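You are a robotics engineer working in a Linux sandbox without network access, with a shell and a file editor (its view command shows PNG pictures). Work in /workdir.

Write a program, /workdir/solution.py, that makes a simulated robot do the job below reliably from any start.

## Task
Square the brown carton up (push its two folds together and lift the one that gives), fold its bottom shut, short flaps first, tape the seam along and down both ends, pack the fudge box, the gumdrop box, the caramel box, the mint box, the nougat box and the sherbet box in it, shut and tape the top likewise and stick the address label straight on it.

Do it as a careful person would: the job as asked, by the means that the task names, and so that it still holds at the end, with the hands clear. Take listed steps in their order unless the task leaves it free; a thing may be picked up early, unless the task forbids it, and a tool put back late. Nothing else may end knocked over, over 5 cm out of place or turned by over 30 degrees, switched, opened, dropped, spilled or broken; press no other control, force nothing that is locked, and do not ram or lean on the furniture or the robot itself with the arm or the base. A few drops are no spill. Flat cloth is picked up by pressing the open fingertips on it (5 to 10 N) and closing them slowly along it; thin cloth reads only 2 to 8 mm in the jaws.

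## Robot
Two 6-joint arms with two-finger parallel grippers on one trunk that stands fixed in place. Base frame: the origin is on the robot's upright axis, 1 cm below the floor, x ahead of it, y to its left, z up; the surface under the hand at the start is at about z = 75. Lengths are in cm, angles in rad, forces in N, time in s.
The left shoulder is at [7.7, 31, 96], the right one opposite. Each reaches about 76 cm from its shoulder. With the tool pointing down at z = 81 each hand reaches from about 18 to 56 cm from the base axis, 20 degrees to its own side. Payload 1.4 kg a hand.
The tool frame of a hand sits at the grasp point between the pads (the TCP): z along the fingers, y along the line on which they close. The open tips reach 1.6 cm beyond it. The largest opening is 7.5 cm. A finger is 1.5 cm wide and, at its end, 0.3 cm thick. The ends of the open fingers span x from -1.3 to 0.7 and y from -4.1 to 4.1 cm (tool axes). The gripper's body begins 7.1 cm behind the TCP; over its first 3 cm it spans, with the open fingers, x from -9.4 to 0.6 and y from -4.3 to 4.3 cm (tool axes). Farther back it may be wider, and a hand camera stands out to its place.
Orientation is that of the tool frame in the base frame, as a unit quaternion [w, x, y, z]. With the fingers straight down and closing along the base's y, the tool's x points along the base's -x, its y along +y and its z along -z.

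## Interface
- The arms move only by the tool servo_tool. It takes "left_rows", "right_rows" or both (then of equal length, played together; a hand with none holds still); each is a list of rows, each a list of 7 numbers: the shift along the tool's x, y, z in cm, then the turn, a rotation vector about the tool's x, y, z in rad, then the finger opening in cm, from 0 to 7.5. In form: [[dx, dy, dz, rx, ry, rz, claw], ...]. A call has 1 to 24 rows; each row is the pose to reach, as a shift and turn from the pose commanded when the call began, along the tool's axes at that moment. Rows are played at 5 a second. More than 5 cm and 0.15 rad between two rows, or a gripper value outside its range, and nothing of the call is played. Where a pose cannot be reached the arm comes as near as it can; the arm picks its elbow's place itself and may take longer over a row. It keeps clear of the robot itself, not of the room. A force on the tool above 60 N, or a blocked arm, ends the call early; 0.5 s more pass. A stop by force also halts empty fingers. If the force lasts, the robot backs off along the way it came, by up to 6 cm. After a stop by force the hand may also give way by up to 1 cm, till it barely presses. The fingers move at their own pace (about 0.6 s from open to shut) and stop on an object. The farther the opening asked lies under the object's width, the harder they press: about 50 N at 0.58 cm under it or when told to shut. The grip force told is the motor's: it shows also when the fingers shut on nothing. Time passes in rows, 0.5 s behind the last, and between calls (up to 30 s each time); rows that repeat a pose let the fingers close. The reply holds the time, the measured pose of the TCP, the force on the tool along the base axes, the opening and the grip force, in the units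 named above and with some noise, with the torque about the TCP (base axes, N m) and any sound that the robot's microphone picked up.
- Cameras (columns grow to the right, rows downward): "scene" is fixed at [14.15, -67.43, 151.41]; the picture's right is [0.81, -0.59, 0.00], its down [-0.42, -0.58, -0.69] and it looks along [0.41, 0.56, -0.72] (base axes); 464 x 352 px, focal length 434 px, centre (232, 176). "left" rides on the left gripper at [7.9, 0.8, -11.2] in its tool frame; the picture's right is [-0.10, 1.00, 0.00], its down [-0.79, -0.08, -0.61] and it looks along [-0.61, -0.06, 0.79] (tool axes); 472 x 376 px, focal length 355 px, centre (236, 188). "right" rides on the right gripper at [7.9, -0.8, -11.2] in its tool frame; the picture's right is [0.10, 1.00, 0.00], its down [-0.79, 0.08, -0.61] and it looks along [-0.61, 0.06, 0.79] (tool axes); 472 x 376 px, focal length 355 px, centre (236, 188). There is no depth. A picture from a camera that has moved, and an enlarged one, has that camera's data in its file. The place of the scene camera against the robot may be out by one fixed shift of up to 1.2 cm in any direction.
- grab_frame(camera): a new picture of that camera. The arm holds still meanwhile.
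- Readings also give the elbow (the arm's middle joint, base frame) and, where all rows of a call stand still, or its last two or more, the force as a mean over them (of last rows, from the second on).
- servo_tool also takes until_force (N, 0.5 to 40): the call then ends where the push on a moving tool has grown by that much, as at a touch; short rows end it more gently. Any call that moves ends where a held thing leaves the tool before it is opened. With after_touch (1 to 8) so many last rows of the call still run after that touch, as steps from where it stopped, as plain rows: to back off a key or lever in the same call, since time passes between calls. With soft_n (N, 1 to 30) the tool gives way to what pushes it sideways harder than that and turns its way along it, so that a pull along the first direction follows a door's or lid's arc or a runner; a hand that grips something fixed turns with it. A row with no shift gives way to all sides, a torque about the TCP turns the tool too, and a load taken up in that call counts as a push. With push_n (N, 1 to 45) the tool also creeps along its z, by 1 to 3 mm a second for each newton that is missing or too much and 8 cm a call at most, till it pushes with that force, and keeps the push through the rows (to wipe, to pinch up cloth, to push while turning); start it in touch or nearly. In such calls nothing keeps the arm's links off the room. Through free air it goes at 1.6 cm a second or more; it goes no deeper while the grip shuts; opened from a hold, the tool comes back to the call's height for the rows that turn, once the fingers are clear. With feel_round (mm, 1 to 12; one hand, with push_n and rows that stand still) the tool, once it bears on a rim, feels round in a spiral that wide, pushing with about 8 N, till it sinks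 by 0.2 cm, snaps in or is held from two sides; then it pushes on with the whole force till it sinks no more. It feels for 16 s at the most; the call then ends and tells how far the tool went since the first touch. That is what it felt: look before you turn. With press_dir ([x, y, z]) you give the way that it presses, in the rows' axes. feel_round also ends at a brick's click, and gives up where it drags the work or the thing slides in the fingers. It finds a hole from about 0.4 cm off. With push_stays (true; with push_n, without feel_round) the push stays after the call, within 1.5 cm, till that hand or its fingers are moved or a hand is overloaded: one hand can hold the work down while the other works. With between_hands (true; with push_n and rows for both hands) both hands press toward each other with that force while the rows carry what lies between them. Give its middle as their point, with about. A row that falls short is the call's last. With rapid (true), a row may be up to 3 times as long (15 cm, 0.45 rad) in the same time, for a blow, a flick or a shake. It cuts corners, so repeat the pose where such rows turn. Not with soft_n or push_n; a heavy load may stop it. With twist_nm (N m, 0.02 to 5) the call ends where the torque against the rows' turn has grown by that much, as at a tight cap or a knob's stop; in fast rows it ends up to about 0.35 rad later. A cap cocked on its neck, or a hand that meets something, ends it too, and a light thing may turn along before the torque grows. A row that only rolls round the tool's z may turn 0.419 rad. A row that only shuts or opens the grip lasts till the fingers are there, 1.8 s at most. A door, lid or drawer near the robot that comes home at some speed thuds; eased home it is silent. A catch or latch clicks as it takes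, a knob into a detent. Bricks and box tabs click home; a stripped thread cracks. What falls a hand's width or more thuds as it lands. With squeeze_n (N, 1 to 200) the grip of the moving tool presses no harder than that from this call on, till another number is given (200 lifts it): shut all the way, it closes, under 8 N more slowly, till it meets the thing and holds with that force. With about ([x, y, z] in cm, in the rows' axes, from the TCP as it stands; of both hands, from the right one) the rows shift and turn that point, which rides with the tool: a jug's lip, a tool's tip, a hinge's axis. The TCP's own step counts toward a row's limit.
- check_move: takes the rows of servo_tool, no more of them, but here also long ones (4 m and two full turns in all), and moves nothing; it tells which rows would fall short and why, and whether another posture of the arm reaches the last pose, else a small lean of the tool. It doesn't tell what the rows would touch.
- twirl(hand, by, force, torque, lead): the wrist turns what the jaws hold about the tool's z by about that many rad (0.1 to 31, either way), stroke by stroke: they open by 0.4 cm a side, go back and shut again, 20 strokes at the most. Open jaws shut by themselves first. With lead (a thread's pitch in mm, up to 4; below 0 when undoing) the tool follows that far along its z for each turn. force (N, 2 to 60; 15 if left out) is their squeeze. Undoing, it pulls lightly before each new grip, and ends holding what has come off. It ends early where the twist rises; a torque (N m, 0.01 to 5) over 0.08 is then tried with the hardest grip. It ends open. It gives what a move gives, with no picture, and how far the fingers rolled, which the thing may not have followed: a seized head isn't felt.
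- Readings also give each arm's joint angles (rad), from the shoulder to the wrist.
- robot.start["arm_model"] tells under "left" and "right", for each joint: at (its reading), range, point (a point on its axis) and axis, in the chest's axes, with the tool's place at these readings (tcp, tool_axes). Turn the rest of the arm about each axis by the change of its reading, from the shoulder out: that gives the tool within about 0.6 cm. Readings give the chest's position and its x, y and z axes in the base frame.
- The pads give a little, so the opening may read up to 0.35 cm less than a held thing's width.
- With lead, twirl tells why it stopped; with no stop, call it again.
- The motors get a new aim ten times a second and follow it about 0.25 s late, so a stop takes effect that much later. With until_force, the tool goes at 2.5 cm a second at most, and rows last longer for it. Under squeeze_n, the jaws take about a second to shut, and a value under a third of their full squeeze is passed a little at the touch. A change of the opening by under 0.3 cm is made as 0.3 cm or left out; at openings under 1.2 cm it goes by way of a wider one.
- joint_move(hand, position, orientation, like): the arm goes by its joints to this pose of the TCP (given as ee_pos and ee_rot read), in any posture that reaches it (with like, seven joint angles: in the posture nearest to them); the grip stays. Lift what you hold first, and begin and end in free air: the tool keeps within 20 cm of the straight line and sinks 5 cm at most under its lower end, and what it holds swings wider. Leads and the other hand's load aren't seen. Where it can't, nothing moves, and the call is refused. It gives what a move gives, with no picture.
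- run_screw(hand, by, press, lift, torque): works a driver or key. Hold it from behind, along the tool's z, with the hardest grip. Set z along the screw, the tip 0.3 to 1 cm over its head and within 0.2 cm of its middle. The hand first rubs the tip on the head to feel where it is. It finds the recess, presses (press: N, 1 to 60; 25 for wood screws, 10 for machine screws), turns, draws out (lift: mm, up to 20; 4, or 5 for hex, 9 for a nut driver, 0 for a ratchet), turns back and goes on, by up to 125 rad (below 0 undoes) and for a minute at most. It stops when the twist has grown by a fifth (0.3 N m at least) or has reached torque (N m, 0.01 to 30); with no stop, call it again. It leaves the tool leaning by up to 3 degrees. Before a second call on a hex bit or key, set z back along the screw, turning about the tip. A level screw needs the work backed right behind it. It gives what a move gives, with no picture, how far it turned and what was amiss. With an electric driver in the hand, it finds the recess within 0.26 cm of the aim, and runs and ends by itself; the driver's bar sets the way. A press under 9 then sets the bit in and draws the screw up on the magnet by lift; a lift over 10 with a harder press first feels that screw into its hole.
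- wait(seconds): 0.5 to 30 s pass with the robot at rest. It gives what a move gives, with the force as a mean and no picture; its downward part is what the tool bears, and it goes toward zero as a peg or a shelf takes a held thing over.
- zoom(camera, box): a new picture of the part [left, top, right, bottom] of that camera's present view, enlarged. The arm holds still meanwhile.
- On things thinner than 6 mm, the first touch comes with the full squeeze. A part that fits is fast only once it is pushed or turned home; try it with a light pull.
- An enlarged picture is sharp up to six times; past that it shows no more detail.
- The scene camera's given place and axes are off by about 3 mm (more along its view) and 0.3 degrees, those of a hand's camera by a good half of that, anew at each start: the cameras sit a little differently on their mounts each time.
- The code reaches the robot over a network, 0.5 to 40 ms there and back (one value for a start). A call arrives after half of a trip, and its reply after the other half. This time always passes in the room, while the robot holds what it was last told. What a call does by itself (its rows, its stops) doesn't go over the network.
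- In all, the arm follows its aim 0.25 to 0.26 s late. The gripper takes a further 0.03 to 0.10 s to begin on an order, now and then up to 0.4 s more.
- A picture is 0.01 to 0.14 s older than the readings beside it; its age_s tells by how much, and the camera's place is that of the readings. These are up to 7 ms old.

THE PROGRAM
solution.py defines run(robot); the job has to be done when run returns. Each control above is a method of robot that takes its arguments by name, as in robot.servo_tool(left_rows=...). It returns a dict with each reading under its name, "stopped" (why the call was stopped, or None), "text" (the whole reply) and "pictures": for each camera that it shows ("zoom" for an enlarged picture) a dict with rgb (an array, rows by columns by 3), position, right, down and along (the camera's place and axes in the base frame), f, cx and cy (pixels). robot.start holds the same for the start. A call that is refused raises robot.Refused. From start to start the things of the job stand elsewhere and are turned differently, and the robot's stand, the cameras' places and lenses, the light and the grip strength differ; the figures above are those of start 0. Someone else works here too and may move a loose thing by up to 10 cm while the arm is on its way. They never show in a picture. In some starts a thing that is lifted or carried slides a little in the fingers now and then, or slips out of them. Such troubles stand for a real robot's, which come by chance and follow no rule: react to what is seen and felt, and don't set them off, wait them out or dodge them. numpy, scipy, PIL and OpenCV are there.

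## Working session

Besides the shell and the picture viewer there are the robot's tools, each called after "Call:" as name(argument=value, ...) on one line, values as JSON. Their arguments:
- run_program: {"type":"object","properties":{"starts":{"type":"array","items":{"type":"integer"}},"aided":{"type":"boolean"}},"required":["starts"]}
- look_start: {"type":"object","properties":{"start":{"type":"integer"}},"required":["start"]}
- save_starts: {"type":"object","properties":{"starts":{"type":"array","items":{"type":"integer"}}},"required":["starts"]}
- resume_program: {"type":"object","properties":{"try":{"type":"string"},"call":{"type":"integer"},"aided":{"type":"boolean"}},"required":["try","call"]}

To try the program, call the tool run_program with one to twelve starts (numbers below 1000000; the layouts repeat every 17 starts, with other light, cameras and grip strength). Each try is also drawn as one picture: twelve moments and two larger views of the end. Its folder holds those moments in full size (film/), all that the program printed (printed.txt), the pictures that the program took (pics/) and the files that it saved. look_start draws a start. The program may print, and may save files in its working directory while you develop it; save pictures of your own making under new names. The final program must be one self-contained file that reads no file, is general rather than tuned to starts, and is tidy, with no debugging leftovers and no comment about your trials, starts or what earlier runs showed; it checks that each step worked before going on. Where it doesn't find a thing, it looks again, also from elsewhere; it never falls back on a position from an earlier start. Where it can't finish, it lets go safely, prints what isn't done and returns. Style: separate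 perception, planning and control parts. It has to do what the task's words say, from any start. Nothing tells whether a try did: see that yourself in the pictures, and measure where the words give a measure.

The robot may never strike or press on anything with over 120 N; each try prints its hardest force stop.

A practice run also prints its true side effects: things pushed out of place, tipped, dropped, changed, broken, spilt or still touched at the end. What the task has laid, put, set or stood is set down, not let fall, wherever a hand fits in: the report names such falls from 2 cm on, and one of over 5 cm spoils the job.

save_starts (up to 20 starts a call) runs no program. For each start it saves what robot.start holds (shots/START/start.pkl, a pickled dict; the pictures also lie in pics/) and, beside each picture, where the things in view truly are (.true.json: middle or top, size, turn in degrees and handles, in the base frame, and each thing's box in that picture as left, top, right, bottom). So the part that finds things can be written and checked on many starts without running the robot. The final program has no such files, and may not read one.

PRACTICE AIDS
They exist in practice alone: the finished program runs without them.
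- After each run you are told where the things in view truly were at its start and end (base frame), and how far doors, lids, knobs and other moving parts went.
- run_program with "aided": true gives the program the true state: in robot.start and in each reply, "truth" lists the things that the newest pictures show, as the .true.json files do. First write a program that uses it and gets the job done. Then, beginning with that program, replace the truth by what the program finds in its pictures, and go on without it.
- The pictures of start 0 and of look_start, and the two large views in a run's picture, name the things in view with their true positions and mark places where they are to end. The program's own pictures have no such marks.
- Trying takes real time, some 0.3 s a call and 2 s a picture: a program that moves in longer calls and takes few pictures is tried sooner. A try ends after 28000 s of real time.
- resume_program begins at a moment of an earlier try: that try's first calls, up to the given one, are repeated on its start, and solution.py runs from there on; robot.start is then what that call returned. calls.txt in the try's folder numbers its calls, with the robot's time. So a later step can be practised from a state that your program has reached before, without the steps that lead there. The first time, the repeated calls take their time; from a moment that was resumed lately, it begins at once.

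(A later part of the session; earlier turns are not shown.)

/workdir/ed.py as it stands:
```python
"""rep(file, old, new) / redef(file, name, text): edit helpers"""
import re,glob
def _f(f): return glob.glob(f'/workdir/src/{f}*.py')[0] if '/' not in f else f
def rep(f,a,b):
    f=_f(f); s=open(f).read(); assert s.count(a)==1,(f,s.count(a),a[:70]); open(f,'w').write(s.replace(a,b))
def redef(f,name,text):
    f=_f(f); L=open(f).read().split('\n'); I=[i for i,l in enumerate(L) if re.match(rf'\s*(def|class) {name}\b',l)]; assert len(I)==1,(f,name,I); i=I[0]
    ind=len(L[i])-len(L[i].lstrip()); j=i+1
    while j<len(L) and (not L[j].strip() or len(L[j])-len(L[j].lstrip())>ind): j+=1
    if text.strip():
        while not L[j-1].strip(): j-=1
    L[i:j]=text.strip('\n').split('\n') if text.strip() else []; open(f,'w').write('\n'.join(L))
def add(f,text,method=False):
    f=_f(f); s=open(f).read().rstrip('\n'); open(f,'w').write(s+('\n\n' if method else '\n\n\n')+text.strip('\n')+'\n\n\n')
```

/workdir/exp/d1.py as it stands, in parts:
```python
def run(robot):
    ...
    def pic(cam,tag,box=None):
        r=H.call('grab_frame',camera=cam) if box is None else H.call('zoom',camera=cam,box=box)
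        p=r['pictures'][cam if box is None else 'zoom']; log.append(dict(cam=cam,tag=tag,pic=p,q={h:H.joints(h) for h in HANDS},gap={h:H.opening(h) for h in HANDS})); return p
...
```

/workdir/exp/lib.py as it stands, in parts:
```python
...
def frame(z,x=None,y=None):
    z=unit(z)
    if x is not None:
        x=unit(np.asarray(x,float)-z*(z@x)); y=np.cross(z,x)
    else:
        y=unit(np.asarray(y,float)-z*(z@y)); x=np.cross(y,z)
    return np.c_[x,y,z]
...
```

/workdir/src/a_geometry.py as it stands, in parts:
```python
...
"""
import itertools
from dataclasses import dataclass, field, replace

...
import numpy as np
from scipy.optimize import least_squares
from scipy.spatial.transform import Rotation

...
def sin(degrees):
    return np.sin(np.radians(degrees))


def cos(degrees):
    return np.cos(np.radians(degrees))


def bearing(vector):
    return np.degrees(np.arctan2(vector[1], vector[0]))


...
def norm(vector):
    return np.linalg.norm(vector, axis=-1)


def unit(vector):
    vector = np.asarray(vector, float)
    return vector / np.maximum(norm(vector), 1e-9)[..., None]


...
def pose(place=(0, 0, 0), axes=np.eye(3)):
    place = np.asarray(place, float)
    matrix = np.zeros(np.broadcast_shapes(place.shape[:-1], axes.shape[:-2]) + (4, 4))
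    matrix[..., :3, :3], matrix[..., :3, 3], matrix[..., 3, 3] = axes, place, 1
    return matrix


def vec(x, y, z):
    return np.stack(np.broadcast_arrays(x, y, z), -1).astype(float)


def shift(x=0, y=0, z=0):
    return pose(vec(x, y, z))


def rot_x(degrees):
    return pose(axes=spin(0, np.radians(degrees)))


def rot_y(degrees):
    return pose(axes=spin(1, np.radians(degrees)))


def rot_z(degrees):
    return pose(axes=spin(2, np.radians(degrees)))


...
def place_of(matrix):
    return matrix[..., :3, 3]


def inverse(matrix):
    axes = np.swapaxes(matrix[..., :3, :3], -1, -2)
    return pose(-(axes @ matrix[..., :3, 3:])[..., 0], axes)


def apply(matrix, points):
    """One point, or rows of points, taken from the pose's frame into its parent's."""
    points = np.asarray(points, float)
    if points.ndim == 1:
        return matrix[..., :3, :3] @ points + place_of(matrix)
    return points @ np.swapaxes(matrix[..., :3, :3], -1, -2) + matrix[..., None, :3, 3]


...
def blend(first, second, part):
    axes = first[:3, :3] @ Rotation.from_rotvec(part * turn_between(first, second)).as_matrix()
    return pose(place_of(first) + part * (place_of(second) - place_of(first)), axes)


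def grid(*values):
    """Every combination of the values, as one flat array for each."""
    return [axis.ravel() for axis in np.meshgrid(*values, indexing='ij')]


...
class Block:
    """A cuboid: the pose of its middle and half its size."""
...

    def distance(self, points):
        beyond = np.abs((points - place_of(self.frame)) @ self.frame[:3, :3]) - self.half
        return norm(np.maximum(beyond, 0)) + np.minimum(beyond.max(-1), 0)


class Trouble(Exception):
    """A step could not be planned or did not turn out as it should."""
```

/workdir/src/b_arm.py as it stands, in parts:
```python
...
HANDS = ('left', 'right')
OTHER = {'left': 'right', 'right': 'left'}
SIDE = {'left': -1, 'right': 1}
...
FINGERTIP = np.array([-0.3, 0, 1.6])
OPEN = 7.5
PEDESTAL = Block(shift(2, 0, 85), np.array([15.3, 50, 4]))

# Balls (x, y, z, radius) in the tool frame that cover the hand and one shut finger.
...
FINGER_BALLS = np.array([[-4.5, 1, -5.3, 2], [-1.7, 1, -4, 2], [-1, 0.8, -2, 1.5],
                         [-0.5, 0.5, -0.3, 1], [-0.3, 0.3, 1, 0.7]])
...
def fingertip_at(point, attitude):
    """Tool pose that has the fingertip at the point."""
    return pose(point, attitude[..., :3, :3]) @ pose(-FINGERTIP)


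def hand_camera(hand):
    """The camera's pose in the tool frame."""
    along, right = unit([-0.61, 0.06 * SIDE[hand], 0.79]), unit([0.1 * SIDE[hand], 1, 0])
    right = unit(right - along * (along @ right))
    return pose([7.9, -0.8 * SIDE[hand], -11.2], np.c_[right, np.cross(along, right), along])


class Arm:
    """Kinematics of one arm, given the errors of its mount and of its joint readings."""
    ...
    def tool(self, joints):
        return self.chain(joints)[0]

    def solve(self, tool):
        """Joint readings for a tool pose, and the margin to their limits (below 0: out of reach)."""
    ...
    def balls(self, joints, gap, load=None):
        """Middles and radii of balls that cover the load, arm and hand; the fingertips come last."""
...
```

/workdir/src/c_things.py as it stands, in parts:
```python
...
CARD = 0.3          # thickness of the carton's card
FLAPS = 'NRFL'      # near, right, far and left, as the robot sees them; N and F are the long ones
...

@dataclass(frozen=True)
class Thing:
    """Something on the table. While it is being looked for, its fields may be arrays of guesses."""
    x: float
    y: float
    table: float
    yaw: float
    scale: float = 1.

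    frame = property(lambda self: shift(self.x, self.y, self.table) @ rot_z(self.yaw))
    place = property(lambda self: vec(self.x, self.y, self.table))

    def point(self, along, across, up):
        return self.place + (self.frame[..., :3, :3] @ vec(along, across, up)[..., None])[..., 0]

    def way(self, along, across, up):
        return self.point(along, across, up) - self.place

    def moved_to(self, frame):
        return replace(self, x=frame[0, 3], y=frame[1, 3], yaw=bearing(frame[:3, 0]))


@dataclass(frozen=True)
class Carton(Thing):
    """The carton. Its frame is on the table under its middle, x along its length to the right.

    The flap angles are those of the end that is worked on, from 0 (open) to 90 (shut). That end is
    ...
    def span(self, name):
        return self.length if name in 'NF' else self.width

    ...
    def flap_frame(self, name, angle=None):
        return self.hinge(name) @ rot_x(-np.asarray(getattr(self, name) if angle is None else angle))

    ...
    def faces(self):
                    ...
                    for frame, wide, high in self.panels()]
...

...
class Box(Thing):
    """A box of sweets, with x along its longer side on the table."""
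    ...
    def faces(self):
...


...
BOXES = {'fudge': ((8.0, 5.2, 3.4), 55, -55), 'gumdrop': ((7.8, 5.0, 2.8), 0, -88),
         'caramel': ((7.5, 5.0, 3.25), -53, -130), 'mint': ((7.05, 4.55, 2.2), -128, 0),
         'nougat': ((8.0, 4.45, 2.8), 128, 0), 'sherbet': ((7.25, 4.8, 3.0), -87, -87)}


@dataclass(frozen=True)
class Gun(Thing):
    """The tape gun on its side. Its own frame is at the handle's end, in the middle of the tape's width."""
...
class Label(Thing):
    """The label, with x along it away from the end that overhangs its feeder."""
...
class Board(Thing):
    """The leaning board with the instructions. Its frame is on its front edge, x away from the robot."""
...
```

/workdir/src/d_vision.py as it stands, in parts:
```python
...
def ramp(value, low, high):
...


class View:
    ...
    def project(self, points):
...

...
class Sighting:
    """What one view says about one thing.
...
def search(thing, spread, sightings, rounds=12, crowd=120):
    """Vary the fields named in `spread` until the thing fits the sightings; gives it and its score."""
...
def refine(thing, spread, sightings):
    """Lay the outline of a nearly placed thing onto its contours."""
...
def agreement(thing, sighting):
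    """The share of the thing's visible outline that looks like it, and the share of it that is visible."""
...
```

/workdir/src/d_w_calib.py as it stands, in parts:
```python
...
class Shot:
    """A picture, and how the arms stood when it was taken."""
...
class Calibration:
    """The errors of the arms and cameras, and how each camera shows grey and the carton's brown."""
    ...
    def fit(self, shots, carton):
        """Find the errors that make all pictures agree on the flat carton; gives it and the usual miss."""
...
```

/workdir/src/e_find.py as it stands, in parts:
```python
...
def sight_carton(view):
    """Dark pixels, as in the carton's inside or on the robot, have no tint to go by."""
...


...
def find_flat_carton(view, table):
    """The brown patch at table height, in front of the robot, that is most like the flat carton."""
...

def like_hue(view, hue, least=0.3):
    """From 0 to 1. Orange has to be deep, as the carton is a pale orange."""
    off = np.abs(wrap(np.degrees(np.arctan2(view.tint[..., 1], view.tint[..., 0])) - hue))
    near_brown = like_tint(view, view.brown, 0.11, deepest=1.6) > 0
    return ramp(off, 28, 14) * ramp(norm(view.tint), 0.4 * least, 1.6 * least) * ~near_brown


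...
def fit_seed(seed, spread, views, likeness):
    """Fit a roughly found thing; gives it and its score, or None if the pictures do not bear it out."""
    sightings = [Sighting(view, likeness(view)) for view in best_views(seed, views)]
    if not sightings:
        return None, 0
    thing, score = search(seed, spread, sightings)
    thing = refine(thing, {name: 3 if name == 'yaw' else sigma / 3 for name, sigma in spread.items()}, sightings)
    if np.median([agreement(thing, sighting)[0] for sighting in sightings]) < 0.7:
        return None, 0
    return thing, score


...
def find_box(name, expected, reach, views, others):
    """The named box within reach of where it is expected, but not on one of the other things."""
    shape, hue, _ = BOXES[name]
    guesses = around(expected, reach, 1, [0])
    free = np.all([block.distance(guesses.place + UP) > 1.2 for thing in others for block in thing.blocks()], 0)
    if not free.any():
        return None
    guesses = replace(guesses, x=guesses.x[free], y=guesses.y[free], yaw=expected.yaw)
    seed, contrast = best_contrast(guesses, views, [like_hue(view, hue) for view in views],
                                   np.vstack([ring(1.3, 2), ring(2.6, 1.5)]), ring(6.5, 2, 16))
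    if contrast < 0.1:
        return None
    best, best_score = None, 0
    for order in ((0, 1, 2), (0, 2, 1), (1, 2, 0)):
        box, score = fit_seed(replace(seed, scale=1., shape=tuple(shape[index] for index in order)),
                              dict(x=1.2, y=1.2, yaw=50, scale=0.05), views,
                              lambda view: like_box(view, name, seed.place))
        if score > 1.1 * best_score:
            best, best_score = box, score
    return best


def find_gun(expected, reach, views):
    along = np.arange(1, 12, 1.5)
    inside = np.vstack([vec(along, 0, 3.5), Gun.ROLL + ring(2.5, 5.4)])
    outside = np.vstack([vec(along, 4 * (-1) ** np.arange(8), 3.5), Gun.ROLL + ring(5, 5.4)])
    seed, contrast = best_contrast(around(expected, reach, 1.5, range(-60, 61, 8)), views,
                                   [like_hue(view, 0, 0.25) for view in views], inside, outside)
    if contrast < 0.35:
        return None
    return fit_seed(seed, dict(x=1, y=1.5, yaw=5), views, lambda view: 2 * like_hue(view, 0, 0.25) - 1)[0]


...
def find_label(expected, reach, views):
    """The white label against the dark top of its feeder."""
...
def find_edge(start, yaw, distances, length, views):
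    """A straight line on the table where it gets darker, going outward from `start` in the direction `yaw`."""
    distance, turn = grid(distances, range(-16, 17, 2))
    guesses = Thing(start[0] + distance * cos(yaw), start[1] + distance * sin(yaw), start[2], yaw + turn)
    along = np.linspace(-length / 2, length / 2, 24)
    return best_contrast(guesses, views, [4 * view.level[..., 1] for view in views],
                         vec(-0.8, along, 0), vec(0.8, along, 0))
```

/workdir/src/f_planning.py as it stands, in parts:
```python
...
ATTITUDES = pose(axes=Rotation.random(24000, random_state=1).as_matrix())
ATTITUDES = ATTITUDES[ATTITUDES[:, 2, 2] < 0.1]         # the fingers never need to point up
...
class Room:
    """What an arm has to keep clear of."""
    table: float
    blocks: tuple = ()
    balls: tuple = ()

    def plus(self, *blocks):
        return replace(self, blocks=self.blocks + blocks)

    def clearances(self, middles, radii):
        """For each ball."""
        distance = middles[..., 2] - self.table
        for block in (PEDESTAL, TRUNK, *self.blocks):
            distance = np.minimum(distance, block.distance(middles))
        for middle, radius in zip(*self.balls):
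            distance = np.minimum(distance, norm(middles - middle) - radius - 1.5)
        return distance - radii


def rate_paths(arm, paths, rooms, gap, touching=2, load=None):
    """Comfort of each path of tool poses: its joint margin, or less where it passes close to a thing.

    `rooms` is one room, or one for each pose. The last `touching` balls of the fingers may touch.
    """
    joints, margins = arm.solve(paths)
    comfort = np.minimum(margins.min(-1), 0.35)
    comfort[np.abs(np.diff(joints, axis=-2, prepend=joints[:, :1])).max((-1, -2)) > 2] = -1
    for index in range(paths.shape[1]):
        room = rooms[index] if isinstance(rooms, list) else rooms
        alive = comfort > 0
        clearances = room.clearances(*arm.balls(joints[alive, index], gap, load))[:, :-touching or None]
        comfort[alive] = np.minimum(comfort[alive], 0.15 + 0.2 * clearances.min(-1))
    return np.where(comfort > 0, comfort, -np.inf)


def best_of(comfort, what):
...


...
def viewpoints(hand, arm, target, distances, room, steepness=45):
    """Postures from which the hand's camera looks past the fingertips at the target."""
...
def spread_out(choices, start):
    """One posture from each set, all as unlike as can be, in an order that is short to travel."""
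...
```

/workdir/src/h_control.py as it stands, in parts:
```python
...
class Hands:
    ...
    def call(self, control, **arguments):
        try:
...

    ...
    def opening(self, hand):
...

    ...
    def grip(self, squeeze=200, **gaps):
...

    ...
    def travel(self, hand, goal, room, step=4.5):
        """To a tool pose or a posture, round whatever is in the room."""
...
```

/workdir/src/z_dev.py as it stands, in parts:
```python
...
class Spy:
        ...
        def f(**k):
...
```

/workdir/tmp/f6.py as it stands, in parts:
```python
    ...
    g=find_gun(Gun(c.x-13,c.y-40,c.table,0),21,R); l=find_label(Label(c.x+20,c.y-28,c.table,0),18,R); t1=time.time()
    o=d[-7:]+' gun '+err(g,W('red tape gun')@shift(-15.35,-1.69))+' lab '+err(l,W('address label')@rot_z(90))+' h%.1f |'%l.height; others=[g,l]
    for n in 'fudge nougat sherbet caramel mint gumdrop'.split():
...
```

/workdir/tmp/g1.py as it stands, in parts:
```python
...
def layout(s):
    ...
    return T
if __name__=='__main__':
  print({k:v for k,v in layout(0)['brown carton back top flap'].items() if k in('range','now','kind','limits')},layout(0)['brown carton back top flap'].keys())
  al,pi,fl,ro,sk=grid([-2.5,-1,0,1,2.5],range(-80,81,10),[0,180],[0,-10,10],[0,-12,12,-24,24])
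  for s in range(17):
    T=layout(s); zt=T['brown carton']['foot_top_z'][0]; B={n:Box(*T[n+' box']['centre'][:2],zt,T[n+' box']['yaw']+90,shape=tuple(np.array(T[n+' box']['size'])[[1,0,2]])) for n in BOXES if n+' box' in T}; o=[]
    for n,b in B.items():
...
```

```bash
cd /workdir && export PYTHONPATH=$PYTHONPATH:. ; python3 - <<'E'
from ed import *
rep('f_','''    """What an arm has to keep clear of."""
    table: float
    blocks: tuple = ()
    balls: tuple = ()

    def plus(self, *blocks):
        return replace(self, blocks=self.blocks + blocks)
''','''    """What an arm has to keep clear of. Only the fingers may touch what is `grasped`."""
    table: float
    blocks: tuple = ()
    grasped: tuple = ()
    balls: tuple = ()

    def plus(self, blocks=(), grasped=()):
        return replace(self, blocks=self.blocks + tuple(blocks), grasped=self.grasped + tuple(grasped))
''')
rep('f_','''        for middle, radius in zip(*self.balls):
            distance = np.minimum(distance, norm(middles - middle) - radius - 1.5)
''','''        unfingered = np.s_[..., :-2 * len(FINGER_BALLS)]
        for block in self.grasped:
            distance[unfingered] = np.minimum(distance, block.distance(middles))[unfingered]
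        if self.balls:
            apart = cdist(middles.reshape(-1, 3), self.balls[0]) - self.balls[1] - 1
            distance = np.minimum(distance, apart.min(-1).reshape(distance.shape))
''')
rep('a_','from scipy.optimize import least_squares\n','from scipy.spatial.distance import cdist\n')
redef('a_','distance','''
    def distance(self, points):
        local = self.frame[:3, :3].T @ (np.reshape(points, (-1, 3)) - place_of(self.frame)).T
        beyond = np.abs(local) - np.reshape(self.half, (3, 1))
        outside = np.sqrt(np.square(np.maximum(beyond, 0)).sum(0))
        return (outside + np.minimum(beyond.max(0), 0)).reshape(np.shape(points)[:-1])
''')
rep('f_','''        alive = comfort > 0
''','''        alive = comfort > 0
        if not alive.any():
            break
''')
add('c_','''
@dataclass
class Workplace:
    """Where everything was last seen. The table's edges have their x pointing off it."""
    carton: Carton = None
    gun: Gun = None
    label: Label = None
    board: Board = None
    boxes: dict = field(default_factory=dict)
    edges: list = field(default_factory=list)

    table = property(lambda self: self.carton.table)

    def things(self, *without):
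        things = [self.carton, self.gun, self.label, self.board, *self.boxes.values()]
        return [thing for thing in things if thing and not any(thing is other for other in without)]

    def inside_edges(self, points):
        return np.min([(edge.place - points) @ edge.way(1, 0, 0) for edge in self.edges], 0)


def distance_to(things, points):
    return np.min([np.full(points.shape[:-1], 99.)]
                  + [block.distance(points) for thing in things for block in thing.blocks()], 0)
''')
add('f_','''
def room_of(place, *without):
    return Room(place.table, tuple(block for thing in place.things(*without) for block in thing.blocks()))


def plan_stroke(arm, points, rooms, pointing, gap=0., steadiness=3.):
    """Poses that lead the fingertip through the points, each clear of its room, with little turning."""
    attitudes = ATTITUDES[ATTITUDES[:, :3, 2] @ unit(pointing) > 0.1]
    stages = []
    for point, room in zip(points, rooms):
        joints, margins = arm.solve(fingertip_at(point, attitudes))
        index = np.flatnonzero(margins > 0.04)
        clearance = room.clearances(*arm.balls(joints[index], gap))[:, :-2].min(-1, initial=0.8)
        index, clearance = index[clearance > -0.8], clearance[clearance > -0.8]
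        if not len(index):
            raise Trouble('the fingertip cannot get to where it has to push')
        worth = 4 * np.minimum(margins[index], 0.3) + 2 * clearance + 0.7 * attitudes[index, :3, 2] @ unit(pointing)
        best = np.argsort(-worth)[:900]
        stages.append((joints[index[best]], worth[best]))
    total, steps = stages[0][1], []
    for (before, _), (after, worth) in zip(stages, stages[1:]):
        options = total[:, None] - steadiness * cdist(before, after, 'sqeuclidean')
        total = options.max(0) + worth
        steps.append(options.argmax(0))
    picks = [total.argmax()]
    for step in steps[::-1]:
        picks.append(step[picks[-1]])
    return arm.tool(np.array([joints[pick] for (joints, _), pick in zip(stages, picks[::-1])]))
''')
rep('b_',"OPEN = 7.5\n","OPEN = 7.5\nREST = {hand: np.array([-2.05 * SIDE[hand], -0.5, 1.95, 1.1, 0, 0]) for hand in HANDS}\n")
rep('c_',"""    def moved_to(self, frame):
        return replace(self, x=frame[0, 3], y=frame[1, 3], yaw=bearing(frame[:3, 0]))
""","""    def moved_to(self, frame):
        return replace(self, x=frame[0, 3], y=frame[1, 3], yaw=bearing(frame[:3, 0]))

    def patch(self, along, across, step=3.):
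        \"\"\"Points just over the table that cover a rectangle, given by its limits in this thing's frame.\"\"\"
        spans = [np.linspace(*limits, int(np.ptp(limits) / step) + 2) for limits in (along, across)]
        return apply(self.frame, vec(*grid(*spans), 1.5))
""")
E
cat > src/g_plans.py <<'E'
# =============================================================================================
# Planning: where to work, and how to take hold of each thing
# =============================================================================================

def from_above(tools, height):
    """Paths that come straight down to the tool poses."""
    return np.stack([shift(z=height) @ tools, tools], -3)


def gun_grasp(hanging):
    """The tool in the gun's frame: plainly from above, or the other way round so that the gun can hang."""
    return shift(10, 0, -0.8) @ (rot_y(165) @ rot_z(180) if hanging else rot_y(175))


def gun_load(grasp):
    return np.c_[apply(inverse(grasp), Gun.BALLS[:, :3]), Gun.BALLS[:, 3]]


def gun_on_seam(carton, along, up, dip):
    """The gun's pose with its roller at this place in the seam's plane; at a dip of 90 it hangs plumb."""
    return carton.frame @ shift(along, 0, up) @ rot_x(90) @ rot_z(-dip) @ pose(-Gun.ROLLER)


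TAB = 5.5                           # how far the tape goes down each end
FIRST_DIP, LAST_DIP = 105, 46


def plan_work_spot(arm, place):
    """Where the standing carton is on the table and the gun can go along all of its seam."""
    x, y, yaw = grid(np.arange(38, 53, 1.5), np.arange(-20, 9, 2), np.arange(-65, -39, 5))
    spots = Carton(x, y, place.table, yaw, place.carton.scale, corner=90, lying=False)
    reach = spots.end + Gun.ROLLER_RADIUS
    grasp = gun_grasp(hanging=True)
    keys = [(along, top + up, dip) for top in (spots.top, spots.wall)
            for along, up, dip in ((reach + 2, -TAB, FIRST_DIP), (reach, 3, FIRST_DIP), (0, 3, 75), (-reach, 3, LAST_DIP),
                                   (-reach - 1, -TAB, LAST_DIP))]
    paths = np.stack([gun_on_seam(spots, *key) @ grasp for key in keys], 1)
    room = room_of(place, place.carton, place.gun, *place.boxes.values())
    comfort = np.minimum(*(rate_paths(arm, half, room, 2.2, 0, gun_load(grasp)) for half in np.split(paths, 2, 1)))
    ground = spots.patch((-12.5, 12.5), (-9, 9))
    space = np.minimum(place.inside_edges(ground).min(1) + 3, distance_to([place.label, place.board], ground).min(1))
    merit = comfort + 0.05 * np.minimum(space, 7) - 0.004 * np.hypot(x - 42, y + 9) - 0.003 * np.abs(yaw + 52)
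    return spots.moved_to(spots.frame[best_of(merit, 'tape the carton anywhere on the table')])


def plan_gun_rest(arm, place, spot):
    """Where the gun can lie out of the way, turned so that either grasp reaches it."""
    x, y, yaw = grid(np.arange(12, 42, 2), np.arange(-76, -44, 2), np.arange(0, 80, 6))
    guns = replace(place.gun, x=x, y=y, yaw=yaw)
    room = room_of(place, place.gun)
    comfort = np.minimum(*(rate_paths(arm, from_above(guns.own_frame @ gun_grasp(hanging), 11), room, OPEN)
                           for hanging in (False, True)))
    ground = np.concatenate([guns.patch((0, 13), (-1, 1)), guns.patch((14, 31), (-4.5, 7.5))], 1)
    merit = (comfort + 0.1 * np.minimum(place.inside_edges(guns.patch((11, 27), (-2, 5))).min(1), 2)
             + 0.1 * np.minimum(distance_to(place.things(place.gun), ground).min(1), 4)
             + 0.015 * np.minimum(norm(ground - spot.point(14, 0, 0)).min(1), 26))
    return guns.moved_to(guns.frame[best_of(merit, 'lay the tape gun down within reach')])


def plan_squaring_spot(place, spot):
    """Where to slide the flat carton, with room at both folds for a finger."""
    carton = place.carton
    x, y, yaw = grid(np.arange(38, 52, 1.5), np.arange(-22, 12, 2), np.arange(-100, -74, 5))
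    ways = [replace(carton, x=carton.x + part * (x - carton.x), y=carton.y + part * (y - carton.y),
                    yaw=carton.yaw + part * (yaw - carton.yaw)) for part in (0.2, 0.5, 0.8, 1)]
    fixed, goals = [place.label, place.gun, place.board], ways[-1]
    space = [distance_to(fixed, way.patch((-21, 21), (-14, 14))).min(1) for way in ways]
    merit = (np.minimum(np.min(space, 0), 2) + np.minimum(space[-1], 4)
             + np.minimum(distance_to(fixed, goals.point(22, 0, 1.5)), 7)
             + np.minimum(place.inside_edges(goals.patch((-21, 4), (-14, 14))).min(1), 0)
             - 0.1 * np.hypot(x - spot.x + 1, y - spot.y) - 0.05 * np.abs(yaw + 87))
    return goals.moved_to(goals.frame[merit.argmax()])


def fold_touch(carton, hand, pitch, corner=0., up=0., out=0.):
    """A fingertip at the lying carton's left fold, or at its right one as that swings up to `corner`."""
    half = (carton.length + carton.width * cos(carton.corner)) / 2
    along = -half - CARD - out if hand == 'left' else carton.length - half + carton.width * cos(corner) + 2 * CARD + out
    height = up + (hand == 'right') * carton.width * sin(corner)
    lean = max(10, 0.8 * (corner - 40)) if hand == 'left' else 15 + np.clip(0.1 * (corner - 20), 0, 7)
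    return fingertip_at(carton.point(along, 0, height), carton.frame @ rot_y(-lean) @ rot_z(90) @ rot_y(180 - pitch))


def plan_fold_pitch(arm, hand, cartons, corners, room):
    """The forward pitch at which a hand keeps its fold within reach."""
    pitches = np.arange(-10, 51, 5)
    paths = np.stack([fold_touch(carton, hand, pitches, corner, up, 1.5)
                      for carton in cartons for corner in corners for up in (4, 0.5)], 1)
    return pitches[best_of(rate_paths(arm, paths, room, 0) - 0.003 * np.abs(pitches - 15), 'reach the carton\'s fold')]


def flap_pinch(carton, name, along, slant, flip, depth, angle=None):
    """The tool with its pads on both faces of a flap, the fingers slanting along its crease."""
    return carton.flap_frame(name, angle) @ shift(along, 0, carton.flap - depth) @ rot_y(180 - slant) @ rot_z(flip)


PINCH_GAP = 4.5
PINCH_BACK = shift(z=-6.5)


def plan_pinch(arms, name, states, room, middling=0.004):
    """The hand and the pinch that can hold a flap through these states of the carton.

    A state is a pair: a motion of the whole carton, and the carton that it is applied to.
    """
    half = states[0][1].span(name) / 2 - 2.5
    along, slant, flip, depth = grid(np.linspace(-half, half, 9), np.arange(-80, 81, 8), [0, 180], [1.2, 2.4])
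    pinches = [motion @ flap_pinch(carton, name, along, slant, flip, depth) for motion, carton in states]
    rooms = []
    for motion, carton in states:
        blocks = [Block(motion @ block.frame, block.half) for block in carton.blocks()]
        flap = blocks.pop(4 + FLAPS.index(name))
        rooms.append(room.plus(blocks, [flap]))
    merits = []
    for arm in arms.values():
        ends = [rate_paths(arm, np.stack([pinches[end] @ PINCH_BACK, pinches[end]], 1), rooms[end], PINCH_GAP, 0)
                for end in (0, -1)]
        comfort = np.minimum.reduce(ends + [rate_paths(arm, np.stack(pinches, 1), rooms, 0, 0)])
        merits.append(comfort - middling * np.abs(along) - 0.0006 * np.abs(slant) + 0.06 * depth)
    hand, index = divmod(best_of(np.concatenate(merits), 'pinch the flap'), len(along))
    return list(arms)[hand], np.array([pinch[index] for pinch in pinches])


def standing_up(lying, goal, bend):
    """States of a lying carton that is led by its upper flap, bent up at first, until it stands at the goal."""
    upright = replace(lying, lying=False)
    height = lying.rim + lying.flap
    start = lying.frame @ shift(y=height / 2 - lying.width / 2)
    states = [(np.eye(4), replace(lying, F=-bend))]
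    for tilt in (78, 65, 50, 35, 20, 8, 0):
        edge = blend(start, goal.frame, float(ramp(tilt, 90, 8))) @ shift(y=lying.width / 2 + CARD)
        motion = edge @ rot_x(-0) @ shift(y=-lying.width - 2 * CARD) @ rot_x(tilt) @ shift(y=lying.width / 2 + CARD)
        states.append((motion @ inverse(upright.frame), replace(upright, F=-bend * tilt / 90)))
    return states


def box_grasps(box, along, pitch, flip, roll=0, skew=0):
    """Tool poses in the box's frame, as low as the table lets the fingertips go."""
    low = 0.6 + 1.6 * cos(pitch) + 1.1 * np.abs(sin(pitch)) + 4 * np.abs(sin(roll))
    return shift(along, 0, np.maximum(low, box.size[2] - 1)) @ rot_z(flip + skew) @ rot_x(roll) @ rot_y(180 + pitch)


def plan_transfer(arms, box, goals, merits, room, goal_room, release, height):
    """The hand, the goal frame, and the poses at which to take the box and to set it down there."""
    along, pitch, flip = grid(np.linspace(-1, 1, 5) * (box.size[0] / 2 - 1.5), np.arange(-80, 81, 10), [0, 180])
    roll, skew = grid([0, -10, 10], [0, -8, 8, -16, 16, -24, 24])
    picks = box.frame @ box_grasps(box, along[:, None], pitch[:, None], flip[:, None], roll, skew)
    plans = []
    for hand, arm in arms.items():
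        comfort = rate_paths(arm, from_above(picks.reshape(-1, 4, 4), 5), room.plus(grasped=box.blocks()), OPEN, 0)
        comfort = comfort.reshape(picks.shape[:2]) - 0.012 * np.abs(roll) - 0.0003 * skew ** 2
        usable = np.flatnonzero(np.isfinite(comfort).any(1))
        if len(usable):
            puts = goals[:, None] @ box_grasps(box, along[usable], pitch[usable], flip[usable])
            ease = rate_paths(arm, from_above(puts.reshape(-1, 4, 4), height), goal_room, release, 0).reshape(len(goals), -1)
            merit = ease + merits[:, None] + (comfort.max(1) - 0.025 * np.abs(along) - 0.0007 * np.abs(pitch))[usable]
            goal, index = np.unravel_index(merit.argmax(), merit.shape)
            plans.append((merit.max(), hand, goals[goal], picks[usable[index], comfort[usable[index]].argmax()],
                          puts[goal, index]))
    return plans[best_of(np.array([plan[0] for plan in plans]), 'move the box')][1:]


def free_spots(box, place, busy):
    """Frames at the left hand's side where the box is clear of the busy ground, and the merit of each."""
    x, y, turn = grid(np.arange(22, 62, 2), np.arange(8, 62, 2), [-50, -25, 0, 25, 50])
    boxes = replace(box, x=x, y=y, yaw=bearing([x - 6, y - 30]) + turn)
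    ground = boxes.patch((-4, 4), (-4, 4), 4)
    space = distance_to(place.things(box), ground).min(1)
    apart = cdist(boxes.place, busy).min(1) - 5
    merit = 0.04 * np.minimum(space, 2.5) + 0.02 * np.minimum(apart, 6) - 0.006 * np.abs(np.hypot(x - 6, y - 30) - 36)
    merit[(space < 0.5) | (apart < 0) | (place.inside_edges(boxes.place) < 6)] = -np.inf
    best = np.argsort(-merit)[:80]
    return boxes.frame[best], merit[best]


E
cat > src/i_eyes.py <<'E'
# =============================================================================================
# Control: taking pictures, and keeping track of the things
# =============================================================================================

class Eyes:
    """Points the cameras, and enters what they find in the workplace."""

    def __init__(self, hands, place):
        self.hands, self.place = hands, place
        self.calibration = Calibration()
        self.overview = None

    def shoot(self, camera, box=None):
        hands = self.hands
        if box is None:
            picture = hands.call('grab_frame', camera=camera)['pictures'][camera]
        else:
            picture = hands.call('zoom', camera=camera, box=[int(side) for side in box])['pictures']['zoom']
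        return Shot(camera, picture, {hand: hands.joints(hand) for hand in HANDS},
                    {hand: hands.opening(hand) for hand in HANDS}, dict(hands.load))

    def view(self, camera, box=None):
        return self.calibration.view(self.shoot(camera, box))

    def close_up(self, point, size):
        """The scene camera's view of about so many cm round a point."""
        whole = self.overview
        half = whole.size / 2 * min(1., whole.focal * size / norm(point - place_of(whole.frame)) / whole.size[1])
        middle = np.clip(whole.project(point), half, whole.size - half)
        return self.view('scene', [*(middle - half), *(middle + half)])

    def tour(self, hand, targets, distances, room):
        hands, shots = self.hands, []
        room = replace(room, balls=hands.balls(OTHER[hand]))
        for joints in spread_out([viewpoints(hand, hands.arm[hand], target, distances, room) for target in targets],
                                 hands.joints(hand)):
            with contextlib.suppress(Trouble):
                hands.travel(hand, joints, room)
                shots.append(self.shoot(hand))
        return shots

    def glance(self, hand, target, distances, unlike=(), near=None, steepness=35):
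        """Views of the target from a handy posture, away from the given views: one, or none if there is no way."""
        hands, room = self.hands, room_of(self.place)
        arm = hands.arm[hand]
        joints = viewpoints(hand, arm, target, distances, replace(room, balls=hands.balls(OTHER[hand])), steepness)
        if not len(joints):
            return []
        cost = norm((joints - (hands.joints(hand) if near is None else near)) * [1.5, 1, 1, 1, 1, 0.7])
        sights = unit(place_of(arm.tool(joints) @ hand_camera(hand)) - target)
        for view in unlike:
            cost += 6 * ramp(norm(sights - unit(place_of(view.frame) - target)), 0.6, 0)
        middles, radii = arm.balls(joints, 0)
        scene_line = np.linspace(target, place_of(self.overview.frame), 20)
        cost += 3 * ramp((cdist(middles.reshape(-1, 3), scene_line).min(1).reshape(-1, len(radii)) - radii).min(1), 16, 0)
        for index in np.argsort(cost)[:3]:
            with contextlib.suppress(Trouble):
                hands.travel(hand, joints[index], room)
                return [self.view(hand)]
        return []

    def survey(self):
        """Calibrate the arms and cameras on the flat carton, then find everything else."""
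        hands, place, calibration = self.hands, self.place, self.calibration
        for hand in HANDS:
            hands.travel(hand, REST[hand], Room(84))
        hands.grip(left=0, right=0)
        carton = self.find_carton_roughly()
        room = Room(carton.table + 7, (Block(shift(carton.x + 54, 0, 100), vec(30, 100, 60)),))
        width, height = self.overview.size
        shots = [self.shoot('scene', [left * width, top * height, (left + 0.6) * width, (top + 0.6) * height])
                 for left, top in zip(*grid([0, 0.4], [0, 0.4]))]
        sides = []
        for hand in HANDS:
            side = SIDE[hand]
            corners = [(17, 10), (17, -10), (-17, 10), (-17, -10), (17, 10), (17, -10), (-10, 0), (10, 0), (0, 0)]
            shots += self.tour(hand, [carton.point(side * along, across, 0) for along, across in corners], (25, 45), room)
            beside = [(-7, 34), (12, 34), (20, 18)]
            sides += self.tour(hand, [carton.place + [ahead, -side * out, 0] for ahead, out in beside], (33, 48), room)
            hands.travel(hand, REST[hand], room)
        place.carton, miss = calibration.fit(shots, carton)
        if miss > 0.25:
            raise Trouble('the cameras do not agree on where the carton lies')
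        hands.arm = {hand: calibration.arm(hand) for hand in HANDS}
        views = [calibration.view(shot) for shot in shots + sides]
        for ahead, out in ((0, 30), (20, 25), (-10, 40), (10, 50)):
            missing = self.find_things(views)
            for hand in {'left' if name in BOXES else 'right' for name in missing}:
                targets = [carton.place + [ahead + step, -SIDE[hand] * out, 0] for step in (-8, 8)]
                views += [calibration.view(shot) for shot in self.tour(hand, targets, (30, 55), room)]
            if not missing:
                return self.find_furniture(views)
        raise Trouble('not found: ' + ', '.join(missing))

    def find_carton_roughly(self):
        self.overview = self.view('scene')
        carton = find_flat_carton(self.overview, 75)
        for hand, side in itertools.product(HANDS, (-10, 10, -25)):
            if not carton:
                for shot in self.tour(hand, [vec(42, side, 75)], (48, 62), Room(88)):
                    carton = find_flat_carton(self.calibration.view(shot), 75)
                self.hands.travel(hand, REST[hand], Room(88))
        if not carton:
            raise Trouble('not found: the carton')
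        return carton

    def find_things(self, views):
        """Look for what is not found yet; gives the names of what is still missing."""
        place, (x, y, table) = self.place, self.place.carton.place
        place.gun = place.gun or find_gun(Gun(x - 13, y - 40, table, 0), 21, views)
        place.label = place.label or find_label(Label(x + 20, y - 28, table, 0), 18, views)
        for name in sorted(set(BOXES) - set(place.boxes), key=lambda name: -abs(BOXES[name][1])):
            box = find_box(name, Box(x + 5, y + 25, table, 0), 36, views, place.things())
            if box:
                place.boxes[name] = box
        found = {'tape gun': place.gun, 'label': place.label, **dict.fromkeys(BOXES), **place.boxes}
        return [name for name, thing in found.items() if not thing]

    def find_furniture(self, views):
        place, middle = self.place, self.place.carton.place
        place.edges = [find_edge(middle + 10 * X, 90, np.arange(30, 80, 0.7), 50, views),
                       find_edge(middle + 10 * X, -90, np.arange(40, 80, 0.7), 50, views),
                       find_edge(middle, 180, np.arange(13, 30, 0.7), 90, views)]
        front = find_edge(middle + 6 * Y, 180, -np.arange(16, 45, 0.7), 40, views)
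        place.board = Board(front.x, front.y, front.table, front.yaw + 180)

    def look_at_carton(self, hands=HANDS, **spread):
        """Fit the carton anew; `spread` tells by how much its place and angles may differ from the belief."""
        expected, views = self.place.carton, []
        spread = {**dict(x=1.5, y=1.5, yaw=4), **spread}
        middle = expected.faces().reshape(-1, 3).mean(0)
        for wider in (1, 2, 4):
            for hand in hands:
                views += self.glance(hand, middle, (36, 52), views)
            sightings = [sight_carton(view) for view in views + [self.close_up(middle, 44 + 6 * wider)]]
            carton = fit_carton(expected, {name: sigma * wider for name, sigma in spread.items()}, sightings)
            if carton:
                self.place.carton = carton
                return carton
        raise Trouble('the carton is not as it should be')

    def look_for(self, thing, find, hands, height):
        """Find a thing again from two sides, and farther afield if it is not where it was."""
        middle, views = thing.faces().reshape(-1, 3).mean(0), []
        for reach, distances in ((4, (18, 30)), (13, (28, 45)), (26, (38, 58))):
            for hand in hands:
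                views += self.glance(hand, middle, np.add(distances, height), views, steepness=30)
            found = find(reach, views + [self.close_up(middle, 20 + height + 2 * reach)])
            if found:
                return found
        raise Trouble(f'the {type(thing).__name__.lower()} is not to be seen')

    def look_at_box(self, name):
        place, box = self.place, self.place.boxes[name]
        place.boxes[name] = self.look_for(box, lambda reach, views: find_box(name, box, reach, views, place.things(box)),
                                          HANDS if box.y < 5 else ('left', 'left'), 0)
        return place.boxes[name]

    def look_at_gun(self):
        gun = self.place.gun
        self.place.gun = self.look_for(gun, lambda reach, views: find_gun(gun, reach, views), ('right', 'right'), 10)
        return self.place.gun

    def still_there(self, hand, thing, likeness):
        """Whether the hand's camera, as far as it can tell, shows the thing in its place."""
        view = self.view(hand)
        match, visible = agreement(thing, Sighting(view, likeness(view)))
        return match > 0.6 or visible < 0.2


E
python3 - <<'E'
from ed import *
rep('a_','import itertools\n','import contextlib\nimport itertools\n')
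rep('e_','''                         vec(-0.8, along, 0), vec(0.8, along, 0))''','''                         vec(-0.8, along, 0), vec(0.8, along, 0))[0]''')
rep('e_','''def like_hue(''','''def fit_carton(expected, spread, sightings):
    """The carton that fits the sightings best, or None if even that leaves much of its outline empty."""
    carton, _ = search(expected, spread, sightings, rounds=6 + 2 * len(spread))
    carton = refine(carton, {name: 0.5 if name in ('x', 'y') else 2 for name in spread}, sightings)
    match, visible = np.transpose([agreement(carton, sighting) for sighting in sightings])
    return carton if visible.sum() > 0.3 and match @ visible > 0.8 * visible.sum() else None


def like_hue(''')
rep('e_','''    return fit_seed(seed, dict(x=1, y=1.5, yaw=5), views, lambda view: 2 * like_hue(view, 0, 0.25) - 1)[0]''','''    return fit_seed(seed, dict(x=1, y=1.5, yaw=5), views, like_gun)[0]''')
rep('e_','''def find_gun(''','''def like_gun(view):
    return 2 * like_hue(view, 0, 0.25) - 1


def find_gun(''')
rep('e_','''[like_hue(view, 0, 0.25) for view in views], inside, outside)''','''[like_gun(view) / 2 for view in views], inside, outside)''')
rep('i_',"key=lambda name: -abs(BOXES[name][1])","key=PLAINEST_FIRST.index")
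rep('c_',"""-87, -87)}
""","""-87, -87)}
PLAINEST_FIRST = ('fudge', 'nougat', 'sherbet', 'caramel', 'mint', 'gumdrop')   # whose hue is on no other box
""")
redef('g_','standing_up','''
def standing_up(lying, goal, bend):
    """States of a lying carton that is led by its upper flap, bent up at first, until it stands at the goal."""
    upright = replace(lying, lying=False)
    half_height, half_width = (lying.rim + lying.flap) / 2, lying.width / 2 + CARD
    states = [(np.eye(4), replace(lying, F=-bend))]
    for tilt in (78, 65, 50, 35, 20, 8, 0):
        middle = blend(lying.frame, goal.frame, float(ramp(tilt, 90, 8)))
        motion = middle @ shift(z=half_height * cos(tilt) + half_width * sin(tilt)) @ rot_x(tilt) @ shift(z=-half_height)
        states.append((motion @ inverse(upright.frame), replace(upright, F=-bend * tilt / 90)))
    return states
''')
E
cat > tmp/g2.py <<'E'
from tmp.g1 import *
EDGE={0:29,12:18,3:24,11:16,14:32,2:17,8:16,10:29,16:25}
def workplace(s):
    T=layout(s); t=T['brown carton']; zt=t['foot_top_z'][0]; F=lambda n:pose(T[n]['centre'])@rot_z(T[n]['yaw'])
    c=Carton(0,0,zt,0).moved_to(F('brown carton')@shift(8.5)); e=EDGE.get(s,c.x-18)
    g=Gun(0,0,zt,0).moved_to(F('red tape gun')@shift(-15.35,-1.69)) if 'red tape gun' in T else Gun(c.x-13,c.y-42,zt,5)
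    B={n:Box(*T[n+' box']['centre'][:2],zt,T[n+' box']['yaw']+90,shape=tuple(np.array(T[n+' box']['size'])[[1,0,2]])) for n in BOXES if n+' box' in T}
    return Workplace(c,g,Label(0,0,zt,0).moved_to(F('address label')@rot_z(90)),Board(e+(46 if s==3 else 49),c.y+6,zt,0),B,[Thing(e,0,zt,180),Thing(0,max(41,c.y+62),zt,90),Thing(0,c.y-63,zt,-90)])
ARMS={h:Arm(h) for h in HANDS}; f=lambda t:'(%.0f,%.0f,%.0f)'%(t.x,t.y,t.yaw)
if __name__=='__main__':
  for s in range(17):
    P=workplace(s); t0=time.time(); sp=plan_work_spot(ARMS['right'],P); P.gun=plan_gun_rest(ARMS['right'],P,sp); q=plan_squaring_spot(P,sp); room=room_of(P,P.carton,*P.boxes.values()); o=[]
    for h in HANDS:
        try: o+=[plan_fold_pitch(ARMS[h],h,[P.carton,q],[0],room),plan_fold_pitch(ARMS[h],h,[q],[0,45,90]+[135]*(h=='right'),room)]
        except Trouble: o+=[None]
    ly=replace(q.moved_to(q.frame@shift(-8.5)),corner=90)
    for bend in (0,15,30,45):
        try:
            h,T=plan_pinch(ARMS,'F',standing_up(ly,sp,bend),room,.015); L=inverse(ly.flap_frame('F',-bend))@T[0]; o+=['b%d %s s%.0f sl%.0f m%.2f'%(bend,h[0],L[0,3],np.degrees(np.arcsin(L[0,2])),ARMS[h].solve(T)[1].min())]
            if len(o)>5: break
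        except Trouble: pass
    print(s,f(sp),'gun',f(P.gun),'flat',f(P.carton),f(q),*o,round(time.time()-t0))
E
python3 tmp/g2.py
```

```text
0 (48,-10,-55) gun (24,-70,30) flat (46,-22,-98) (44,-10,-90) 15 15 15 30 b15 l s0 sl-48 m0.12 b30 l s2 sl-48 m0.31 0
1 (47,-10,-50) gun (22,-70,18) flat (46,-13,-95) (46,-4,-85) 15 15 15 40 b15 l s-0 sl-40 m0.04 b30 l s2 sl-40 m0.22 0
2 (46,0,-60) gun (12,-74,18) flat (33,-14,-104) (42,4,-90) 15 15 -5 50 b30 l s0 sl-40 m0.15 b45 l s2 sl-40 m0.40 0
3 (46,-10,-55) gun (20,-56,36) flat (50,10,-86) (44,-8,-85) 15 15 15 30 b15 l s0 sl-48 m0.31 b30 l s5 sl-40 m0.37 0
4 (46,-10,-55) gun (14,-70,6) flat (40,-18,-92) (44,-10,-85) 15 15 15 30 b15 l s0 sl-48 m0.36 b30 l s5 sl-40 m0.41 0
5 (46,-10,-55) gun (14,-70,6) flat (39,-11,-99) (44,-8,-85) 15 15 15 30 b15 l s-0 sl-40 m0.12 b30 l s2 sl-40 m0.31 0
6 (47,-8,-50) gun (18,-72,18) flat (42,-12,-111) (46,-6,-85) 15 15 15 35 b15 l s-0 sl-40 m0.14 b30 l s2 sl-40 m0.32 0
7 (42,-14,-65) gun (12,-74,18) flat (29,-24,-89) (38,-10,-90) -5 15 0 30 b15 l s0 sl-48 m0.18 b30 l s5 sl-40 m0.23 0
8 (44,-12,-60) gun (12,-74,18) flat (35,-27,-105) (42,-12,-85) 15 15 5 25 b15 l s0 sl-48 m0.27 b30 l s2 sl-48 m0.46 0
9 (48,-10,-50) gun (22,-70,18) flat (47,-16,-95) (47,-10,-85) 15 15 15 30 b15 l s0 sl-48 m0.30 b30 l s2 sl-48 m0.46 0
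10 (48,-10,-55) gun (24,-70,30) flat (46,-20,-115) (47,-10,-85) 30 15 15 30 b15 l s0 sl-48 m0.12 b30 l s2 sl-48 m0.31 0
11 (44,-12,-60) gun (12,-74,12) flat (30,-20,-94) (42,-12,-85) 10 15 -5 25 b15 l s0 sl-48 m0.30 b30 l s5 sl-40 m0.35 0
12 (46,-10,-55) gun (12,-74,12) flat (33,-23,-96) (44,-10,-85) 15 15 10 25 b15 l s0 sl-48 m0.33 b30 l s5 sl-40 m0.41 0
13 (46,-10,-55) gun (14,-72,6) flat (40,-13,-95) (46,-6,-85) 15 15 15 35 b15 l s-0 sl-40 m0.12 b30 l s2 sl-40 m0.31 0
14 (52,-2,-55) gun (26,-68,24) flat (49,-11,-87) (50,-2,-85) 15 15 15 45 b15 l s0 sl-72 m0.10 b30 l s2 sl-48 m0.35 0
15 (42,-2,-65) gun (12,-68,24) flat (34,-5,-82) (40,2,-85) 10 15 15 45 b15 l s-5 sl-40 m0.02 b30 l s-0 sl-40 m0.16 0
16 (46,-10,-55) gun (18,-70,12) flat (42,-10,-80) (44,-10,-85) 15 15 15 25 b15 l s0 sl-48 m0.30 b30 l s2 sl-40 m0.28 0
```

```bash
cd /workdir && head -16 runs/010_start13/printed.txt | cut -c1-230; echo; for r in 006 007 008 009; do head -12 runs/${r}_start*/printed.txt | cut -c1-200 | tail -5; echo; done
```

```text
0 4 L [40.81  7.33 74.63] [-0.3  3.4  1.2] R [ 37.71 -33.95  74.7 ] [-2.4 -5.1  1.9]   carton  [40.5, -5.0, 73.3] -95.0 0  bawa=178 lebofl=0 letofl=0 lewa=2 ribofl=-0 ritofl=-0 riwa=2
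0 8 L [40.83  7.24 74.55] [-1.5  8.2  1.4] R [ 37.75 -33.81  74.69] [-2.9 -8.9  3.3]   carton  [40.6, -5.0, 73.3] -95.0 0  bawa=178 lebofl=0 letofl=0 lewa=2 ribofl=-0 ritofl=-0 riwa=2
8 8 L [40.84  7.26 74.55] [0.4 7.3 1.5] R [ 36.87 -33.7   75.92] [ 0.5 -7.2 -2.8]   carton  [40.3, -5.0, 73.6] -96.0 2  bawa=178 lebofl=0 letofl=0 lewa=2 ribofl=-0 ritofl=-0 riwa=2
15 10 L [40.83  7.2  74.56] [-0.5  8.9  2.4] R [ 36.8  -33.46  77.83] [ -1.5 -12.3  -0.8]   carton  [40.3, -5.0, 74.2] -96.0 4  bawa=178 lebofl=0 letofl=0 lewa=2 ribofl=-0 ritofl=-0 riwa=2
15 13 L [40.82  7.09 74.58] [-0.5 11.6  2.3] R [ 36.84 -33.39  77.82] [ -1.8 -14.9   0. ]   carton  [40.3, -5.0, 74.2] -96.0 4  bawa=178 lebofl=0 letofl=0 lewa=2 ribofl=-0 ritofl=-0 riwa=2
15 16 L [40.86  6.99 74.63] [ 1.6 13.6  1.9] R [ 36.87 -33.29  77.86] [ -1.5 -17.4  -1.1]   carton  [40.3, -5.0, 74.2] -96.0 4  bawa=178 lebofl=0 letofl=0 lewa=2 ribofl=-0 ritofl=-0 riwa=2
15 19 L [40.86  6.91 74.61] [-1.  18.   2.8] R [ 36.91 -33.2   77.96] [ -2.8 -21.5   1.1]   carton  [40.3, -5.0, 74.2] -96.0 5  bawa=178 lebofl=0 letofl=0 lewa=2 ribofl=-0 ritofl=-0 riwa=2
15 22 L [40.85  6.8  74.67] [-0.5 21.2  2.6] R [ 36.95 -32.94  77.88] [ -0.4 -23.4   2.1]   carton  [40.3, -5.0, 73.3] -96.0 0  bawa=167 lebofl=-0 letofl=-0 lewa=13 ribofl=-0 ritofl=-0 riwa=13
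25 6 L [40.85  7.31 74.52] [-2.4  4.9  2.2] R [ 36.89 -32.55  80.71] [ 1.  -6.3 -1. ]   carton  [40.3, -5.0, 73.3] -96.0 0  bawa=158 lebofl=-0 letofl=-0 lewa=22 ribofl=-0 ritofl=-0 riwa=22
MARK m1 call 13
40 3 L [40.84  7.38 74.54] [-3.6  2.2  2.2] R [ 36.98 -31.02  83.63] [-1.3 -6.1 -0.5]   carton  [40.2, -5.1, 73.3] -96.0 0  bawa=146 lebofl=-0 letofl=-0 lewa=34 ribofl=-0 ritofl=-0 riwa=34
50 3 L [40.84  7.38 74.54] [-2.5  2.4  2.5] R [ 37.18 -29.27  85.79] [ 1.3 -6.7  1.1]   carton  [40.2, -5.2, 73.3] -96.0 0  bawa=137 lebofl=-0 letofl=-0 lewa=43 ribofl=-0 ritofl=-0 riwa=43
60 3 L [40.9   7.55 74.42] [1.  1.8 4.2] R [ 37.44 -26.93  87.81] [-2.4 -6.9  4.3]   carton  [40.2, -5.1, 73.3] -96.0 0  bawa=126 lebofl=-0 letofl=-0 lewa=54 ribofl=-0 ritofl=-0 riwa=54
70 3 L [40.94  7.82 74.25] [ 0.1 -0.5  0.7] R [ 37.71 -24.17  89.42] [-5.  -7.   6.4]   carton  [40.3, -5.0, 73.4] -96.0 0  bawa=115 lebofl=-0 letofl=-0 lewa=65 ribofl=-0 ritofl=-0 riwa=65
80 3 L [41.06  8.1  74.07] [ 0.  -0.1  2.3] R [ 38.05 -21.31  90.5 ] [-2.1 -5.1  9.2]   carton  [40.3, -5.0, 73.4] -96.0 1  bawa=105 lebofl=-0 letofl=-0 lewa=75 ribofl=-0 ritofl=-0 riwa=75
90 3 L [41.09  8.19 73.88] [ 1.1 -1.3  0.2] R [ 38.35 -17.99  91.1 ] [-4.2 -4.7 12. ]   carton  [40.3, -5.0, 73.4] -96.0 0  bawa=94 lebofl=-0 letofl=-0 lewa=86 ribofl=-0 ritofl=-0 riwa=86

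[58, -56, 78] 28 135 50 0.883283732628898
[12]  r at [ 50.64 -51.08  89.84] lag [-0.43  0.36 -0.22] [0.2 0.9 0.6] F [-4.9  3.4 -0.5] gap 7.49 0.1 
[58, -56, 78] 28 -135 50 0.2577242972559626
[15]  r at [ 51.08 -60.27  90.49] lag [-0.33  0.34  0.26] [ 0.2  0.5 -0.4] F [-1.8  0.7  0.3] gap 7.49 0.1 
[58, -56, 78] 28 45 70 -0.15241498427702638

  File "<frozen runpy>", line 203, in _run_module_as_main
  File "<frozen runpy>", line 88, in _run_code
  File "solution.py", line 158, in run

[13] 0 r at [ 37.51 -36.37  74.91] lag [ 0.27 -0.02  0.38] [-0.  -0.6  0. ] F [ 0.5 -0.5 -0.1] gap 0.0 39.5 
[14] -0.5 l at [41.52  9.53 74.87] lag [ 0.25 -0.17  0.75] [-0.  -0.7 -0.1] F [ 0.4 -0.1  0.3] gap 0.0 44.8 
[14] -0.5 r at [ 37.51 -36.35  74.69] lag [ 0.27 -0.    0.66] [ 0.1 -0.6  0. ] F [ 0.  -1.3  5.6] gap 0.0 39.3 
[15] -1 l at [41.52  9.53 74.65] lag [ 0.25 -0.17  1.03] [-0.  -0.7 -0.1] F [-1.2  1.4  3.9] gap 0.0 44.5 
[15] -1 r at [ 37.5  -36.39  74.66] lag [ 0.26 -0.04  1.13] [ 0.1 -0.6  0. ] F [-1.1 -0.6  7. ] gap 0.0 39.3 

[7] 20 r at [ 37.46 -33.97  78.94] lag [ 0.91 -4.01 -1.1 ] [-9.1 -2.4 -0.6] F [ -0.7 -11.2  -1.3] gap 0.0 38.7 
   carton  [40.5, -5.0, 74.4] -95.0 6  bawa=178 lebofl=0 letofl=0 lewa=2 ribofl=-0 ritofl=-0 riwa=2
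[8] (20, 16) l at [40.91  6.87 74.74] lag [-0.13  5.6  -0.83] [10.3  1.5  1.4] F [-0.1 10.4  1.6] gap 0.0 44.2 
[8] 20 r at [ 37.47 -33.89  79.  ] lag [ 1.28 -5.04 -1.16] [-11.3  -3.3  -0.8] F [ -2.  -12.5  -0.1] gap 0.0 39.1 
   carton  [40.5, -5.0, 74.4] -95.0 6  bawa=178 lebofl=0 letofl=0 lewa=2 ribofl=-0 ritofl=-0 riwa=2
```

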